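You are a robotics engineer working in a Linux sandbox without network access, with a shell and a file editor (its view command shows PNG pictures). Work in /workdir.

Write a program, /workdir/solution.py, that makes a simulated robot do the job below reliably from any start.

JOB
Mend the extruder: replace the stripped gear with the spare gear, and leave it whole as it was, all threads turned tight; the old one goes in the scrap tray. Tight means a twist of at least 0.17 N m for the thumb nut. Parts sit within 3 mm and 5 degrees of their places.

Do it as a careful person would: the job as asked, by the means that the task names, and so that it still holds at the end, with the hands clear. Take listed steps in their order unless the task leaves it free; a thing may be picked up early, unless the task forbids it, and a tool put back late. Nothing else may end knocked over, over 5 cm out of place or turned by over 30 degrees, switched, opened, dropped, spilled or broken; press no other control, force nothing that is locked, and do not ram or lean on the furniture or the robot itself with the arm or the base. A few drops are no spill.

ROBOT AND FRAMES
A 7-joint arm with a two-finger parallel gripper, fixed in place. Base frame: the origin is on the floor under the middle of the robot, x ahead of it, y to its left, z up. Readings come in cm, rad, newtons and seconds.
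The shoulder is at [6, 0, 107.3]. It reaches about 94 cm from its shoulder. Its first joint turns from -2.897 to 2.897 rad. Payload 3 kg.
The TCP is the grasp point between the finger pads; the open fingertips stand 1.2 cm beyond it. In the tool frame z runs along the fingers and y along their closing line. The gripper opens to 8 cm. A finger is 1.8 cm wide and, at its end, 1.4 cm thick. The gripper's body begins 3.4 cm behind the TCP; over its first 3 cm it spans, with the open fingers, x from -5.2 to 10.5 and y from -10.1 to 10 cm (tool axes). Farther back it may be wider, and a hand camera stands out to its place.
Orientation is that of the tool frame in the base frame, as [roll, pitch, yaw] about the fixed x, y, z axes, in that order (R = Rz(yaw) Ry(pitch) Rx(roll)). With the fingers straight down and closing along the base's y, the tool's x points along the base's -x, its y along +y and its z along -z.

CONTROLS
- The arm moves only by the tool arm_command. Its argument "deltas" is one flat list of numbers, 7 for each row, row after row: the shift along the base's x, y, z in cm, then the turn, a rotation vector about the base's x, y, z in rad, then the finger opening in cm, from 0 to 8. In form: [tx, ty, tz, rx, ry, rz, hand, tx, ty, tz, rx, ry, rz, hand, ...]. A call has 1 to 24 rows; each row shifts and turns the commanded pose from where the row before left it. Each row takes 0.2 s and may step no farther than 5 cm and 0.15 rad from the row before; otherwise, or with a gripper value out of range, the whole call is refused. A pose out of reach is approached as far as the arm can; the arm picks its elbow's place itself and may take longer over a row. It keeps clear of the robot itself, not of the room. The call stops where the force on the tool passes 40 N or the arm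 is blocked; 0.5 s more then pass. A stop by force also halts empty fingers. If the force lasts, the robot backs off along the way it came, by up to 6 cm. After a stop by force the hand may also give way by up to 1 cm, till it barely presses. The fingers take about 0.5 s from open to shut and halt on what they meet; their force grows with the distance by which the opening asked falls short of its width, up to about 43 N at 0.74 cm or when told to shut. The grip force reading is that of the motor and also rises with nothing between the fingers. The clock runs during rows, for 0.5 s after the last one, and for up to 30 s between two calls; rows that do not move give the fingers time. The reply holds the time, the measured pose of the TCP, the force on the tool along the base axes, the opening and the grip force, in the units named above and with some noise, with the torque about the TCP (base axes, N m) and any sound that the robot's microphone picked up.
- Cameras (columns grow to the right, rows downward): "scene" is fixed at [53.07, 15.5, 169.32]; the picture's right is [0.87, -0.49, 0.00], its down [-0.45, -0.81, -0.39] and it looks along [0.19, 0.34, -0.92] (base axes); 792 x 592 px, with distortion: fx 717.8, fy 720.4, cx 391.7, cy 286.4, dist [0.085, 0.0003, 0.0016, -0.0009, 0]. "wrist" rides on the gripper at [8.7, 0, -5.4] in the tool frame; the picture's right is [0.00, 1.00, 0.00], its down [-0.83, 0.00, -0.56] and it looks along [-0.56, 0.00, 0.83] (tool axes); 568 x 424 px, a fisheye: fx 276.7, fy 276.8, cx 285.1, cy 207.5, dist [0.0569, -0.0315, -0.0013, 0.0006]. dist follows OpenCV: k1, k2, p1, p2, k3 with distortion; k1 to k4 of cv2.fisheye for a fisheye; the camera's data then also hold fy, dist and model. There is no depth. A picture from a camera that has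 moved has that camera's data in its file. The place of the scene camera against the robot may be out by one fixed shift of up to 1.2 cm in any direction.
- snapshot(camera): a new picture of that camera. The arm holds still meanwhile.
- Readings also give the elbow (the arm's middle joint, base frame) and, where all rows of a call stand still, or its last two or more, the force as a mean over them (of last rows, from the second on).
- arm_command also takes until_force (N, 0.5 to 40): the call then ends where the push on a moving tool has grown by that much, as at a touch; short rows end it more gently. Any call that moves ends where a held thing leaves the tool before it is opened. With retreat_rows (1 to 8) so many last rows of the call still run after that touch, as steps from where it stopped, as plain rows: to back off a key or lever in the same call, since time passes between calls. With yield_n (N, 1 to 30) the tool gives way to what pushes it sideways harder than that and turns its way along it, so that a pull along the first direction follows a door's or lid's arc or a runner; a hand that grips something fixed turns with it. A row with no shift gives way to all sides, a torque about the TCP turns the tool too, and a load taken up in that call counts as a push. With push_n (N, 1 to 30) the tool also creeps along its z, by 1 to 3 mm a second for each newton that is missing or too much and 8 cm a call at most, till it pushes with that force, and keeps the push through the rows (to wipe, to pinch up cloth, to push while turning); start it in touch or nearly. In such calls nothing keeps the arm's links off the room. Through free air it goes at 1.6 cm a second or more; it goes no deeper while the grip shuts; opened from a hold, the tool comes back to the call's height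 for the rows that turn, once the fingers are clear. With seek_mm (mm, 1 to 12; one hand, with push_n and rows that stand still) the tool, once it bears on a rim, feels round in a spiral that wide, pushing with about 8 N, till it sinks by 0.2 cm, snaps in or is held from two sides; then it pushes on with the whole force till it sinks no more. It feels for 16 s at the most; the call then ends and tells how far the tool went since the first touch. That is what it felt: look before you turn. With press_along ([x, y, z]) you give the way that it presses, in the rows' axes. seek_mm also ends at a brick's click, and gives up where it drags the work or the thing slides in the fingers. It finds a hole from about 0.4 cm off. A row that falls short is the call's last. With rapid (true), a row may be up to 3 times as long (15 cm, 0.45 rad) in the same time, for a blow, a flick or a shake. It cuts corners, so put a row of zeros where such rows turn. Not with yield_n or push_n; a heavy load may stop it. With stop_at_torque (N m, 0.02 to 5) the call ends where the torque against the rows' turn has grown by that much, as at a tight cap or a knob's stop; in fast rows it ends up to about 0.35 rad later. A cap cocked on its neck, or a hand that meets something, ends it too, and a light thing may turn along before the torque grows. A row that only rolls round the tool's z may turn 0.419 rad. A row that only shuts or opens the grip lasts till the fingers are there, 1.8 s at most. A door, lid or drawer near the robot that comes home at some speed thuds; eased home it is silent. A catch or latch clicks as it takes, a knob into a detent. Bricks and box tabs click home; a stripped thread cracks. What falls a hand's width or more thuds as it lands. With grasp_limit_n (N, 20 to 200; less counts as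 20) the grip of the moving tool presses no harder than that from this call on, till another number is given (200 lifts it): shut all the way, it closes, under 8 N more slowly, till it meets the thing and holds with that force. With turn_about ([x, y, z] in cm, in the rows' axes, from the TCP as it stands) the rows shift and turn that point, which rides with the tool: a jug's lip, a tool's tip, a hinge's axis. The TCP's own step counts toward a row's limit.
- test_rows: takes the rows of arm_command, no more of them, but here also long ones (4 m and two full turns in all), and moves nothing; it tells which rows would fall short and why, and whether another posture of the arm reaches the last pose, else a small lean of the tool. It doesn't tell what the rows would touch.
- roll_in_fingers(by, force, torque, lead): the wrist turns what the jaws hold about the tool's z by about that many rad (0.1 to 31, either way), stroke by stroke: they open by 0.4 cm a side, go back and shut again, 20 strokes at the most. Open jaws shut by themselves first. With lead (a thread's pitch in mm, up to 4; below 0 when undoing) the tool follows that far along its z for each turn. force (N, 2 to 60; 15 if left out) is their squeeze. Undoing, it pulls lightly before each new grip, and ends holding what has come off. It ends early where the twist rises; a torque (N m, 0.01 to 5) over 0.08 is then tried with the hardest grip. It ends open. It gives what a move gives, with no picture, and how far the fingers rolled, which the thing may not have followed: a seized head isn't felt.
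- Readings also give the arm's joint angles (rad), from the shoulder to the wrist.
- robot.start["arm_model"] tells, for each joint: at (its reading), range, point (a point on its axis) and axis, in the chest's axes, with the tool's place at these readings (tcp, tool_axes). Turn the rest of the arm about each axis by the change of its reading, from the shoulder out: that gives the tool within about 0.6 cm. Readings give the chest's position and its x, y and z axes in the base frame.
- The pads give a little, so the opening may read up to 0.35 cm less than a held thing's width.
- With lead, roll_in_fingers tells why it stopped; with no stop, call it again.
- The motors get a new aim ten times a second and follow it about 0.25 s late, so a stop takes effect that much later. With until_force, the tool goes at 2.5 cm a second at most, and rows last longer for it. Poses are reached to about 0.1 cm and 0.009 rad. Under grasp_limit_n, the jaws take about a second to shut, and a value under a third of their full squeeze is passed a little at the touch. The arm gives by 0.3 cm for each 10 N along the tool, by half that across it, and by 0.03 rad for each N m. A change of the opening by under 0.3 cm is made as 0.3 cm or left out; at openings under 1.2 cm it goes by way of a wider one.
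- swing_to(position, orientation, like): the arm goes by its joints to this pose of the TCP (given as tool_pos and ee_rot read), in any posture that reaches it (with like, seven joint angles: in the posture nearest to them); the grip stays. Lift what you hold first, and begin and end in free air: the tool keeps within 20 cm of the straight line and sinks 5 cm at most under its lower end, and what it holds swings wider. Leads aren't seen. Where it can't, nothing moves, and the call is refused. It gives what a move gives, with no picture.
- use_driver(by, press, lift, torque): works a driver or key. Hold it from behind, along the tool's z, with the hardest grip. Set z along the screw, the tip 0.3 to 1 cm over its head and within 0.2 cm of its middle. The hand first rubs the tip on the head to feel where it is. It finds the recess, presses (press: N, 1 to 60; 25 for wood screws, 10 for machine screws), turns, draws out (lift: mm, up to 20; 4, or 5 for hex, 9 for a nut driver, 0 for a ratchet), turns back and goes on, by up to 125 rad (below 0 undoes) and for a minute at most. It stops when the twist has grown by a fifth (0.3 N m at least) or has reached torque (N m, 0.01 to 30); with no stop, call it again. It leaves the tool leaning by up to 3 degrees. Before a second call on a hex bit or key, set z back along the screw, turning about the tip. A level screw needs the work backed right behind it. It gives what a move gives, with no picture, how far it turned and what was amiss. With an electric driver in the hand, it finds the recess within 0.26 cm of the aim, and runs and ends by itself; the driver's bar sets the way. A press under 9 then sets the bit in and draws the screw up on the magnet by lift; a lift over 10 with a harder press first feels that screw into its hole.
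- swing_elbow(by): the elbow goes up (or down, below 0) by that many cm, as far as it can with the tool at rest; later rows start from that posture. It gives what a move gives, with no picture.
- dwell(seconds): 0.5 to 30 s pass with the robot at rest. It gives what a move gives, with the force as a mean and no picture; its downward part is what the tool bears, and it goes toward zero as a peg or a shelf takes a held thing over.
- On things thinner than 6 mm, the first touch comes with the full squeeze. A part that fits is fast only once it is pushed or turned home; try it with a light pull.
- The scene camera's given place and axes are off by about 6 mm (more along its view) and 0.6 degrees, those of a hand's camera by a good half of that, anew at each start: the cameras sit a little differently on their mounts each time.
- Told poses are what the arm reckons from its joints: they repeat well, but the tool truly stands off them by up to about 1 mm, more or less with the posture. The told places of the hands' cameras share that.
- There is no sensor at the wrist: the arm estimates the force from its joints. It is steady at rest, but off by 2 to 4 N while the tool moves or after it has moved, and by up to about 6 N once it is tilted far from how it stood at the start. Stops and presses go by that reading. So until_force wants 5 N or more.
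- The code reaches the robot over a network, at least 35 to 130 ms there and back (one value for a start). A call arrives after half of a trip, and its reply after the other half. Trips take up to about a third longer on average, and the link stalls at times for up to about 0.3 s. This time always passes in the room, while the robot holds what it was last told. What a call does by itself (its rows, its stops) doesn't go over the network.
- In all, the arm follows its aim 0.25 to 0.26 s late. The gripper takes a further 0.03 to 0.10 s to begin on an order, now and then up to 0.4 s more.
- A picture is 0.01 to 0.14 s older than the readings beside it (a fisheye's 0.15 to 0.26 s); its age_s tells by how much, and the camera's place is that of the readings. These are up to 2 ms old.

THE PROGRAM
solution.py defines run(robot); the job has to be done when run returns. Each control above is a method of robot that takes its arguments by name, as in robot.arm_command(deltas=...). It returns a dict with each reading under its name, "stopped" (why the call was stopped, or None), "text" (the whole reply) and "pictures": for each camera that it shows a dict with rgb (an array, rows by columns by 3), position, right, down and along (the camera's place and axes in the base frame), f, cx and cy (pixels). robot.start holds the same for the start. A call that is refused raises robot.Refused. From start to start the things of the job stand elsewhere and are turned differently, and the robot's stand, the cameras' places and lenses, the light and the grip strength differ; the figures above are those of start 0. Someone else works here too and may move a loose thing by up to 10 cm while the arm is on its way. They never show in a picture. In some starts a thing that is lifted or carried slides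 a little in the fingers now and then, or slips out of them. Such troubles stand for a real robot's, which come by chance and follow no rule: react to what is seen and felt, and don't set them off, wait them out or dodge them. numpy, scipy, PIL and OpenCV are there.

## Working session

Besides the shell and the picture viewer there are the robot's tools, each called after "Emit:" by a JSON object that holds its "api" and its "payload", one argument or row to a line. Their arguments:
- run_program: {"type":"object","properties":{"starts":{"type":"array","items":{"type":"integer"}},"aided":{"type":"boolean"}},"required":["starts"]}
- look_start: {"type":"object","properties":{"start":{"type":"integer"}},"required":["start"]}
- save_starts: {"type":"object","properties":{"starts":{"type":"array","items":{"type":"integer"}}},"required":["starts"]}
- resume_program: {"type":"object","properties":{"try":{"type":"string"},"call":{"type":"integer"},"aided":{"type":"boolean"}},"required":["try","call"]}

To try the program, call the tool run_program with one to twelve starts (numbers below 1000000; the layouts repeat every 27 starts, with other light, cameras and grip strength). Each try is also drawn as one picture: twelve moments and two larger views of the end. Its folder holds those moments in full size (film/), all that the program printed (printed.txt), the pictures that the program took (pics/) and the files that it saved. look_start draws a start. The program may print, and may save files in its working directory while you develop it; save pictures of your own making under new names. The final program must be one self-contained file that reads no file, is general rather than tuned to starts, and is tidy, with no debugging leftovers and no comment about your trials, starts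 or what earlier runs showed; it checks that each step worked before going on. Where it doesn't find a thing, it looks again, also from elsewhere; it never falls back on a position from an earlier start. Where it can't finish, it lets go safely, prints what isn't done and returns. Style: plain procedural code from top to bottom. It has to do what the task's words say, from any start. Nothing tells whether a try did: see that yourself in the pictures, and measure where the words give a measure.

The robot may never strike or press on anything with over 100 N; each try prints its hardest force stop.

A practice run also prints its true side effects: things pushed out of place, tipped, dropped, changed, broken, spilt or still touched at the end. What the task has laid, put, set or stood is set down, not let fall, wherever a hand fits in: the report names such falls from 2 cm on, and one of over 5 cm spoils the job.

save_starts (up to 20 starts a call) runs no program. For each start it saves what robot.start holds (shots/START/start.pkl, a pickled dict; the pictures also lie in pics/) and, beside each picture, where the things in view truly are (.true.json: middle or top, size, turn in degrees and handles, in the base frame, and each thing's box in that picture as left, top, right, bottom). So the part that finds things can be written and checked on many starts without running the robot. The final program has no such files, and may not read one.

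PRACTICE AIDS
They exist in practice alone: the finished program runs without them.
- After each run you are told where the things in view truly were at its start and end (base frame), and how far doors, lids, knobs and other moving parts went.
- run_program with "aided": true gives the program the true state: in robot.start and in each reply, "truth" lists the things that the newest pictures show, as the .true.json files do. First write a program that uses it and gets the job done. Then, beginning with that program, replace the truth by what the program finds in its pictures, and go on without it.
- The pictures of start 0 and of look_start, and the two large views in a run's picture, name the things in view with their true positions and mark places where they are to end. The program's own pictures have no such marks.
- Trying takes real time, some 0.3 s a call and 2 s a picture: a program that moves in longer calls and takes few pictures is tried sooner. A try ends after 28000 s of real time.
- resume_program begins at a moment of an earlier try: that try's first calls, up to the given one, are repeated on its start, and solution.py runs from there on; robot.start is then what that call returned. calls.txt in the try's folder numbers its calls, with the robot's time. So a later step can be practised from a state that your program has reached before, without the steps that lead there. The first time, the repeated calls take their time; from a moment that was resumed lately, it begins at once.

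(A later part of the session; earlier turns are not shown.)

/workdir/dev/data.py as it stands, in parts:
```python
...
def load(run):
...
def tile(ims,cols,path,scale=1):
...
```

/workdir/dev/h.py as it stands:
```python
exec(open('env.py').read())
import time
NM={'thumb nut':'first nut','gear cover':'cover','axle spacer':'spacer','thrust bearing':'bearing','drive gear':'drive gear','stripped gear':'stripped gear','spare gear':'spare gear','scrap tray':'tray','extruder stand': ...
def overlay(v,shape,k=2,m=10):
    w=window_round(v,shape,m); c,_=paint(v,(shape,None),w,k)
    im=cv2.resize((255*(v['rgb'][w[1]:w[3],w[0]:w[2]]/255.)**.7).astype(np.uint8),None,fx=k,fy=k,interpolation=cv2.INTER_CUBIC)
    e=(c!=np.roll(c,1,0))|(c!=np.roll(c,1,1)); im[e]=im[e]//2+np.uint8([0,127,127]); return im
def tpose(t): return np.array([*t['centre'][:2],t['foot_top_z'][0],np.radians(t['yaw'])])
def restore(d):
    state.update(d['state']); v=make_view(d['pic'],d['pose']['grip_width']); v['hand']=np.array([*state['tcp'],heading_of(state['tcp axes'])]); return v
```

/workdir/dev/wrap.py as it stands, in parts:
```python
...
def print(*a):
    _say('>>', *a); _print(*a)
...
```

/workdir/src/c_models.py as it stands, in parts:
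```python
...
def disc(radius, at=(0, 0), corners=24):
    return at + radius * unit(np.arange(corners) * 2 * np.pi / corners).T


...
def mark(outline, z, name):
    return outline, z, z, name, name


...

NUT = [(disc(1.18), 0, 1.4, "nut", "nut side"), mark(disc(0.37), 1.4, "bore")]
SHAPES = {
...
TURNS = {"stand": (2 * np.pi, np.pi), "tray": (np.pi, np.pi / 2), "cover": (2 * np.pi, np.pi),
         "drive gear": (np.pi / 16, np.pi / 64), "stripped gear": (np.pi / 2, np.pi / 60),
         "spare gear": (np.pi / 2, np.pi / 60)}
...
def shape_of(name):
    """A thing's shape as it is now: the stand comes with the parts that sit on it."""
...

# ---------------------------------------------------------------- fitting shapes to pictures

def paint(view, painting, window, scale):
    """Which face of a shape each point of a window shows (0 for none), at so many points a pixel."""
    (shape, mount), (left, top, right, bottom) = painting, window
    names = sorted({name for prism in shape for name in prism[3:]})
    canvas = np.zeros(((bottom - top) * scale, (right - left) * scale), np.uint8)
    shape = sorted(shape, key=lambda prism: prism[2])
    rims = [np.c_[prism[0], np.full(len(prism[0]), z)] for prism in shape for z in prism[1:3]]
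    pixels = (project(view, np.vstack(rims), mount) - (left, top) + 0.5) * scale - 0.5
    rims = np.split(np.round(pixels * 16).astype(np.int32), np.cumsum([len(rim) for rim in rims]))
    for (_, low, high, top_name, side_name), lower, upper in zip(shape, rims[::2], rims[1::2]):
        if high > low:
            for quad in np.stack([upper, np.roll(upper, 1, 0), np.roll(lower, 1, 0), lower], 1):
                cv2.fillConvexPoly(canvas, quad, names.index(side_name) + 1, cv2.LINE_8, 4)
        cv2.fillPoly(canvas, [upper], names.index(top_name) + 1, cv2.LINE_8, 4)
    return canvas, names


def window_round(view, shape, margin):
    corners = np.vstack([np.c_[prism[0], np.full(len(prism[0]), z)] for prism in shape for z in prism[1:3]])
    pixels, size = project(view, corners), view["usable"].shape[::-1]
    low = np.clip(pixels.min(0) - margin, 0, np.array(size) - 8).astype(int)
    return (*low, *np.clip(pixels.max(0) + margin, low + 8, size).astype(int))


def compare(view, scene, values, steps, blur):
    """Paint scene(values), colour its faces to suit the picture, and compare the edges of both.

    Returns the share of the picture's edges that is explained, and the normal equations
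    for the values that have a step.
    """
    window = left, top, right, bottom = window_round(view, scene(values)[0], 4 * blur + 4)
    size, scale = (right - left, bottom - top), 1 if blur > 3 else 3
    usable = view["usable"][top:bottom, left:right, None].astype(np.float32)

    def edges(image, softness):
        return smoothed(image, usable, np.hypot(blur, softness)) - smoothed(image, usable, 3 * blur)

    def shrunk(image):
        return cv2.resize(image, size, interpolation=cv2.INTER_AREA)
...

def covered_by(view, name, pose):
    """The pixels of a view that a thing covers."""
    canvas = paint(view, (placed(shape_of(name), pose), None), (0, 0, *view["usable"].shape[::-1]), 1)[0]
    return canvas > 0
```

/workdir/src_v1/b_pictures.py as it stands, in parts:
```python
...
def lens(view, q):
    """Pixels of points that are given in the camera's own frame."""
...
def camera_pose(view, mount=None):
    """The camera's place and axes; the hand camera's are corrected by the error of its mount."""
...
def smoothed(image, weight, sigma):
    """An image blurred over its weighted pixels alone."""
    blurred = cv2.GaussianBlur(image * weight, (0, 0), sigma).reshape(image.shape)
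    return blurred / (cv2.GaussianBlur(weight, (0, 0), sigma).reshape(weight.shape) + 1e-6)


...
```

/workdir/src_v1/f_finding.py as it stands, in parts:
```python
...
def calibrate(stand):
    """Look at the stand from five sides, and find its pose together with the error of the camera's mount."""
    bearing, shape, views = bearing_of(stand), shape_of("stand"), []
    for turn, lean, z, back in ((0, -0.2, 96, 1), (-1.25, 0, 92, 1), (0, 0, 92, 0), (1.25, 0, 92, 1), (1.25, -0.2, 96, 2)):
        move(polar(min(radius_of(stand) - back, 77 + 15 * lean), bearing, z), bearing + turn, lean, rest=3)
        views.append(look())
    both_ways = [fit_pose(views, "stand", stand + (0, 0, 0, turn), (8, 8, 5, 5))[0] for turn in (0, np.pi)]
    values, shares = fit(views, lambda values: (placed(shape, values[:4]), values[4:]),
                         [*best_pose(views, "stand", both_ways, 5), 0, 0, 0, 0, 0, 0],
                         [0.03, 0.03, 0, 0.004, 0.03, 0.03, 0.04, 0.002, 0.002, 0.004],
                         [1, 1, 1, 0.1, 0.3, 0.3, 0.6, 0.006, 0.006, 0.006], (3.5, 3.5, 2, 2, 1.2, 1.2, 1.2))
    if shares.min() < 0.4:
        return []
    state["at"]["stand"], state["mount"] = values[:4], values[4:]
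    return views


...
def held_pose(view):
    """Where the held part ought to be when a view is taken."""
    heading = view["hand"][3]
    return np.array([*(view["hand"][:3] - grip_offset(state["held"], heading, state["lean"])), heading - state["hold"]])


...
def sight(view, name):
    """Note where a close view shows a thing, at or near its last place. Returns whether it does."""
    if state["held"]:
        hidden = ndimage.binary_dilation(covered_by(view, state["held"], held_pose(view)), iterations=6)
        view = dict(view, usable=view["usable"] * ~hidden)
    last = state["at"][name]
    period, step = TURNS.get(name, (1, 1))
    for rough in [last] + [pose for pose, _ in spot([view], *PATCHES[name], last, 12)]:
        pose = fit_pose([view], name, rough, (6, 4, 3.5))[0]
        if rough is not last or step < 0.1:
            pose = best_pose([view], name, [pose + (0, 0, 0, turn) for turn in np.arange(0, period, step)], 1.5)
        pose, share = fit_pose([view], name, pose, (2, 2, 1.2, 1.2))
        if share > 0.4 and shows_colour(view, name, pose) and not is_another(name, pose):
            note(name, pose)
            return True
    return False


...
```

View /tmp/m.jpg

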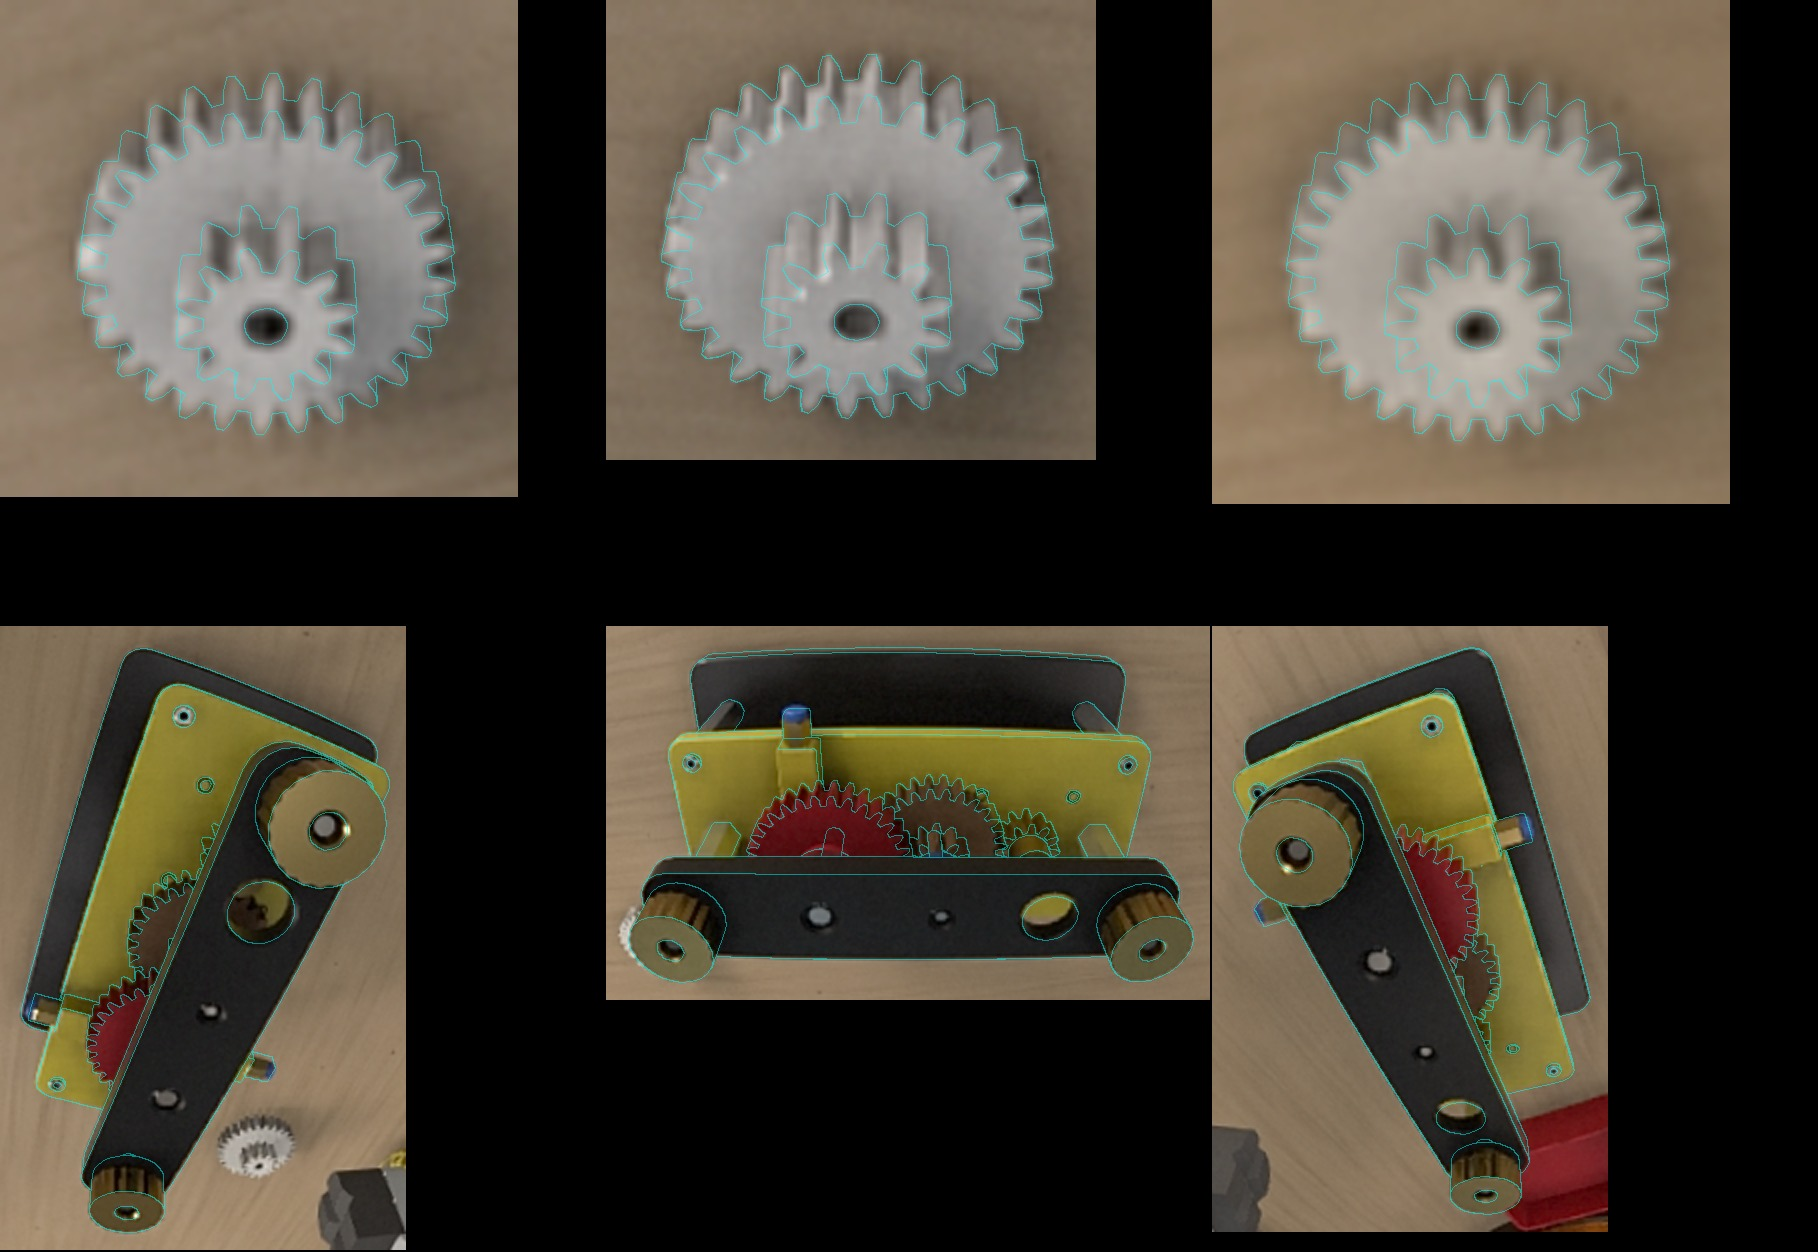

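```bash
cd /workdir && python3 - <<'E'
p='/workdir/src/c_models.py'; s=open(p).read()
a=s.index('# ---------------------------------------------------------------- fitting')
s=s[:a]+'''# ---------------------------------------------------------------- fitting shapes to pictures

def frame(pose):
    """The matrix of a pose. A fifth number tips it over about its y axis, a sixth then spins it about its own z."""
    matrix = np.eye(4)
    matrix[:3, :3], matrix[:3, 3] = Rotation.from_euler("ZYZ", [*pose[3:], 0, 0][:3]).as_matrix(), pose[:3]
    return matrix


def seen_from(view, matrix, mount=None):
    """From a thing's own frame to that of a view's camera."""
    position, axes = camera_pose(view, mount)
    return np.vstack([np.c_[axes, -axes @ position], (0, 0, 0, 1)]) @ matrix


def corners_of(shape, matrix):
    corners = np.vstack([np.c_[prism[0], np.full(len(prism[0]), z)] for prism in shape for z in prism[1:3]])
    return corners @ matrix[:3, :3].T + matrix[:3, 3]


def paint(view, shape, relative, window, scale):
    """Which face of a shape each point of a window shows (0 for none), at so many points a pixel."""
    left, top, right, bottom = window
    names = sorted({name for prism in shape for name in prism[3:]})
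    canvas = np.zeros(((bottom - top) * scale, (right - left) * scale), np.uint8)
    eye = np.linalg.inv(relative)[2, 3]
    shape = sorted(shape, key=lambda prism: -max(eye - prism[2], prism[1] - eye))
    pixels = (lens(view, corners_of(shape, relative)) - (left, top) + 0.5) * scale - 0.5
    rims = np.split(np.round(pixels * 16).astype(np.int32), np.cumsum([len(prism[0]) for prism in shape for _ in "lh"]))
    for (_, low, high, face_name, side_name), lower, upper in zip(shape, rims[::2], rims[1::2]):
        if high > low:
            for quad in np.stack([upper, np.roll(upper, 1, 0), np.roll(lower, 1, 0), lower], 1):
                cv2.fillConvexPoly(canvas, quad, names.index(side_name) + 1, cv2.LINE_8, 4)
        if not low < eye < high:
            cv2.fillPoly(canvas, [upper if eye > low else lower], names.index(face_name) + 1, cv2.LINE_8, 4)
    return canvas, names


def covered_by(view, name, matrix):
    """The pixels of a view that a thing covers."""
    return paint(view, shape_of(name), seen_from(view, matrix), (0, 0, *view["usable"].shape[::-1]), 1)[0] > 0


def nudge(twist, pivot):
    """The matrix of a small shift and a small turn about a pivot."""
    matrix = np.eye(4)
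    matrix[:3, :3] = Rotation.from_rotvec(twist[3:]).as_matrix()
    matrix[:3, 3] = twist[:3] + pivot - matrix[:3, :3] @ pivot
    return matrix


def compare(view, shape, relative, blur, pivot=None, ways=()):
    """Paint a shape, colour its faces to suit the picture, and compare the edges of both.

    Returns the share of the picture's edges that is explained, and the normal equations
    for the given ones of the six ways in which the shape can be nudged.
    """
    corners, limit = corners_of(shape, relative), np.array(view["usable"].shape[::-1])
    pixels = lens(view, corners)
    low = np.clip(pixels.min(0) - 4 * blur - 4, 0, limit - 8).astype(int)
    window = left, top, right, bottom = *low, *np.clip(pixels.max(0) + 4 * blur + 4, low + 8, limit).astype(int)
    size, scale = (right - left, bottom - top), 1 if blur > 3 else 3
    usable = view["usable"][top:bottom, left:right, None].astype(np.float32)

    def edges(image, softness):
        return smoothed(image, usable, np.hypot(blur, softness)) - smoothed(image, usable, 3 * blur)

    def shrunk(image):
        return cv2.resize(image, size, interpolation=cv2.INTER_AREA)

    red, green, blue = np.moveaxis(view["rgb"][top:bottom, left:right].astype(np.float32), -1, 0)
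    seen = edges(np.dstack([(red + green + blue) / 3, 1.5 * (red - green), 1.5 * (green - blue)]), 0)
    canvas, names = paint(view, shape, relative, window, scale)
    faces = np.dstack([shrunk((canvas == k + 1).astype(np.float32)) for k in range(len(names))])
    near = (cv2.GaussianBlur(faces.sum(-1), (0, 0), 1.5 * blur) > 0.03) & (usable[..., 0] > 0)
    if near.sum() < 30:
        return 0.0, np.zeros((6, 6)), np.zeros(6)
    faces, seen, weight = edges(faces, 0.8)[near], seen[near], np.ones((near.sum(), 1), np.float32)
    for _ in range(3):
        colours = np.linalg.solve(faces.T @ (weight * faces) + 0.05 * np.eye(len(names)), faces.T @ (weight * seen))
        error = seen - faces @ colours
        spread = (error ** 2).sum(-1, keepdims=True)
        weight = 1 / (1 + spread / (4 * spread.mean()))
    palette = np.vstack([np.zeros(3), colours]).astype(np.float32)
    slopes = np.zeros((6, *error.shape))
    for k in ways:
        step = 0.6 * blur * np.linalg.norm(corners.mean(0)) / view["f"]
        step /= 1 if k < 3 else np.linalg.norm(corners.std(0))
        ahead, behind = (shrunk(palette[paint(view, shape, relative @ nudge(np.eye(6)[k] * way, pivot), window, scale)[0]])
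                         for way in (step, -step))
        slopes[k] = edges(ahead - behind, 0.8)[near] / (2 * step)
    weighted = (slopes * weight).reshape(6, -1) / (spread.mean() * 20 * blur ** 2)
    return 1 - spread.sum() / (seen ** 2).sum(), weighted @ slopes.reshape(6, -1).T, weighted @ error.ravel()


def fit(views, shape, relative_of, guess, doubt, blurs):
    """The values for which the shape, at relative_of(view, values), suits the views best; and how well it suits each.

    Doubt is how far off each value's guess may be; a value without doubt stays.
    """
    guess, doubt = np.array(guess, float), np.array(doubt, float)
    values, pivot = guess.copy(), corners_of(shape, np.eye(4)).mean(0)
    for blur in blurs:
        normal, pull, shares = np.eye(len(values)), (guess - values) / np.maximum(doubt, 1e-9), []
        for view in views:
            relative = relative_of(view, values)
            moves = [np.linalg.solve(relative, relative_of(view, values + 0.001 * way)) for way in np.diag(doubt)]
            twists = 1000 * np.array([[*(move[:3] @ (*pivot, 1) - pivot), *Rotation.from_matrix(move[:3, :3]).as_rotvec()]
                                      for move in moves])
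            share, firmness, push = compare(view, shape, relative, blur, pivot, np.nonzero(abs(twists).max(0) > 1e-4)[0])
            normal, pull, shares = normal + twists @ firmness @ twists.T, pull + twists @ push, shares + [share]
        values += 1.3 * doubt * np.linalg.solve(normal, pull)
    return values, np.array(shares)


def fit_pose(views, name, guess, blurs):
    """The pose of a thing that rests at a known height, and the share of its edges that this explains."""
    pose, shares = fit(views, shape_of(name), lambda view, pose: seen_from(view, frame(pose)),
                       guess, [1, 1, 0, 0.2 * (name in TURNS)], blurs)
    return pose, shares.max()


def best_pose(views, name, poses, blur):
    """Of several poses for a thing, the one that suits the views best."""
    shape = shape_of(name)
    shares = [sum(compare(view, shape, seen_from(view, frame(pose)), blur)[0] for view in views) for pose in poses]
    return np.array(poses[np.argmax(shares)])

'''
s=s.replace('''NUT = [(disc(1.18), 0, 1.4, "nut", "nut side"), mark(disc(0.37), 1.4, "bore")]''','''NUT = [(disc(0.85), 0, 0.4, "collar", "collar side"), (disc(1.18), 0.4, 1.4, "nut", "nut side"),
       mark(disc(0.37), 0, "bore"), mark(disc(0.37), 1.4, "bore")]''')
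open(p,'w').write(s)
p='/workdir/src/f_finding.py'; s=open(p).read()
a=s.index('    both_ways = '); b=s.index('    if shares.min()')
s=s[:a]+'''    both_ways = [fit_pose(views[1:4], "stand", stand + (0, 0, 0, turn), (8, 5))[0] for turn in (0, np.pi)]
    values, shares = fit(views, shape, lambda view, values: seen_from(view, frame(values[:4]), values[4:]),
                         [*best_pose(views, "stand", both_ways, 5), 0, 0, 0, 0, 0, 0],
                         [1, 1, 0, 0.1, 0.3, 0.3, 0.6, 0.006, 0.006, 0.006], (8, 5, 5, 3.5, 3.5, 2, 2, 2, 1.2, 1.2))
'''+s[b:]
s=s.replace('covered_by(view, name, pose)','covered_by(view, name, frame(pose))').replace('state["held"], held_pose(view))','state["held"], frame(held_pose(view)))')
open(p,'w').write(s)
s=open('dev/h.py').read()
a=s.index('def overlay'); b=s.index('def tpose')
s=s[:a]+'''def overlay(v,shape,M,k=2,m=10):
    rel=seen_from(v,M); px=lens(v,corners_of(shape,rel)); lo=np.clip(px.min(0)-m,0,(560,416)).astype(int); w=(*lo,*np.clip(px.max(0)+m,lo+8,(568,424)).astype(int))
    c,_=paint(v,shape,rel,w,k)
    im=cv2.resize((255*(v['rgb'][w[1]:w[3],w[0]:w[2]]/255.)**.7).astype(np.uint8),None,fx=k,fy=k,interpolation=cv2.INTER_CUBIC)
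    e=(c!=np.roll(c,1,0))|(c!=np.roll(c,1,1)); im[e]=im[e]//2+np.uint8([0,127,127]); return im
'''+s[b:]
open('dev/h.py','w').write(s)
E
cd dev; cat > /tmp/a.py <<'E'
exec(open('h.py').read())
E=load('012_start17')
V=[restore(d) for d in E[2:12]]; views=V[5:]; shape=shape_of('stand'); t0=time.time()
for n in (2,4,6,8,10):
  values, shares = fit(views, shape, lambda view, values: seen_from(view, frame(values[:4]), values[4:]),[64.29,46.78,76,5.39,0,0,0,0,0,0],[1, 1, 0, 0.1, 0.3, 0.3, 0.6, 0.006, 0.006, 0.006], (8, 5, 5, 3.5, 3.5, 2, 2, 2, 1.2, 1.2)[:n])
  print(n,values[:7],values[7:]*1000,shares,'%.0f'%(time.time()-t0)); t0=time.time()
G={d['i']:d for d in load('012_start7')}; F={d['i']:d for d in load('012_start1')}
ims=[]
for rc,hc in ((.75,.4),(.85,.3),(.85,.4),(.85,.5),(.85,.6),(.95,.4),(.9,.5),(.8,.5)):
  N=[(disc(rc), 0, hc, "collar", "collar side"), (disc(1.18), hc, 1.4, "nut", "nut side"),mark(disc(0.37), 0, "bore"), mark(disc(0.37), 1.4, "bore")]
  out=[]
  for d,g in ((G[154],[66.67,49.3,77.4,0,np.pi]),(G[148],[66.67,49.3,77.4,0,np.pi]),(F[624],[43.6,64.7,76,0,0]),(F[525],[72.6,33.7,76,0,0])):
    v=restore(d); p,sh=fit([v],N,lambda v,p:seen_from(v,frame(p)),g,[1,1,0,0,0],(3.5,2,1.2,1.2)); out+=[sh[0]]
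    if (rc,hc)==(.85,.4): ims.append(overlay(v,N,frame(p),6))
  print(rc,hc,np.array(out))
tile(ims,4,'/tmp/m.jpg')
E
python3 /tmp/a.py
```

```text
2 [64.17 46.93 76.    5.39  0.17 -0.19 -0.  ] [-1.29  0.93  0.55] [0.83 0.92 0.72 0.34 0.55] 4
4 [64.13 47.08 76.    5.39  0.2  -0.29 -0.1 ] [-1.16 -4.09 -0.99] [0.82 0.9  0.71 0.43 0.55] 6
6 [64.11 47.17 76.    5.39  0.25 -0.36 -0.17] [-1.04 -4.18 -4.44] [0.73 0.82 0.55 0.38 0.48] 8
8 [64.09 47.24 76.    5.39  0.27 -0.42 -0.19] [-1.18 -5.56 -4.33] [0.8  0.83 0.64 0.63 0.71] 10
10 [64.07 47.29 76.    5.39  0.28 -0.46 -0.24] [-0.9  -6.33 -1.05] [0.73 0.72 0.61 0.63 0.72] 12
0.75 0.4 [0.52 0.83 0.75 0.64]
0.85 0.3 [0.51 0.82 0.73 0.61]
0.85 0.4 [0.5  0.81 0.75 0.64]
0.85 0.5 [0.49 0.79 0.75 0.64]
0.85 0.6 [0.48 0.78 0.76 0.64]
0.95 0.4 [0.54 0.8  0.75 0.64]
0.9 0.5 [0.51 0.79 0.76 0.65]
0.8 0.5 [0.5  0.8  0.75 0.64]
```

View /tmp/m.jpg

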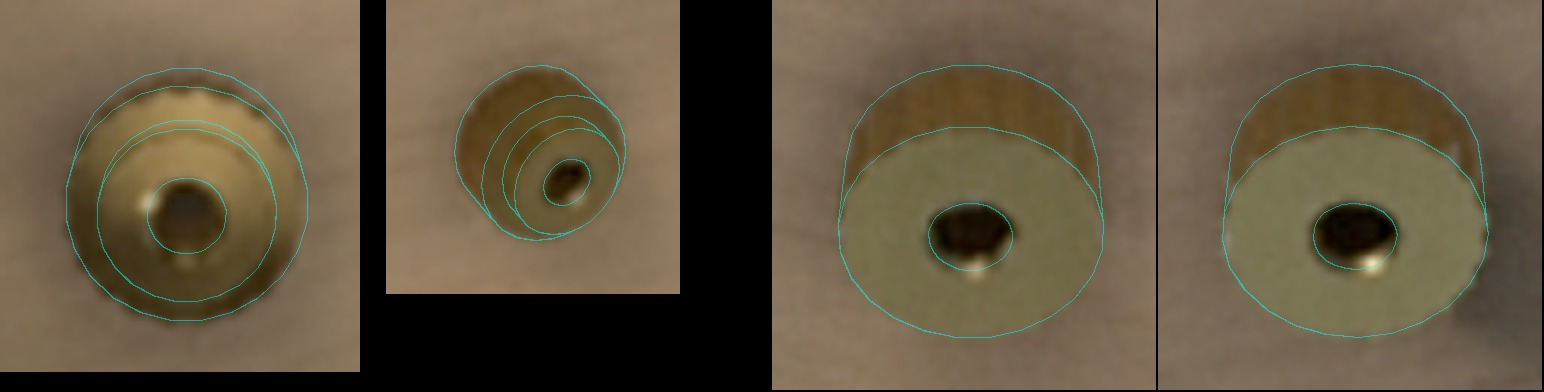

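```bash
cd /workdir; ls; cat build.sh; wc -l src/*.py dev/*.py
```

```text
__pycache__
build.sh
dev
pics
runs
shots
solution.py
src
src_v0
src_v1
start0
summ.py
#!/bin/bash
# build.sh [experiment file]  -> solution.py with dev wrapper;  build.sh final -> clean
cd /workdir
if [ "$1" = final ]; then cat src/*.py > solution.py
elif [ -n "$1" ]; then cat src/[a-y]_*.py "$@" dev/wrap.py > solution.py
else cat src/*.py dev/wrap.py > solution.py; fi
python3 -m py_compile solution.py && wc -l solution.py
   52 src/a_head.py
  129 src/b_pictures.py
  242 src/c_models.py
  130 src/d_motion.py
  192 src/e_bench.py
  116 src/f_finding.py
  234 src/g_handling.py
   46 src/z_run.py
   20 dev/cam.py
   22 dev/data.py
   30 dev/e1.py
   22 dev/e2.py
   26 dev/e3.py
   40 dev/e4.py
   40 dev/e5.py
   36 dev/e6.py
   51 dev/e7.py
   48 dev/e8.py
   23 dev/e9.py
    7 dev/env.py
   11 dev/h.py
   51 dev/lib0.py
   80 dev/lib1.py
   19 dev/mont.py
   19 dev/t2.py
   25 dev/t3.py
   43 dev/t4.py
   27 dev/t5.py
   32 dev/t6.py
   14 dev/t_edge.py
   73 dev/wrap.py
 1900 total
```

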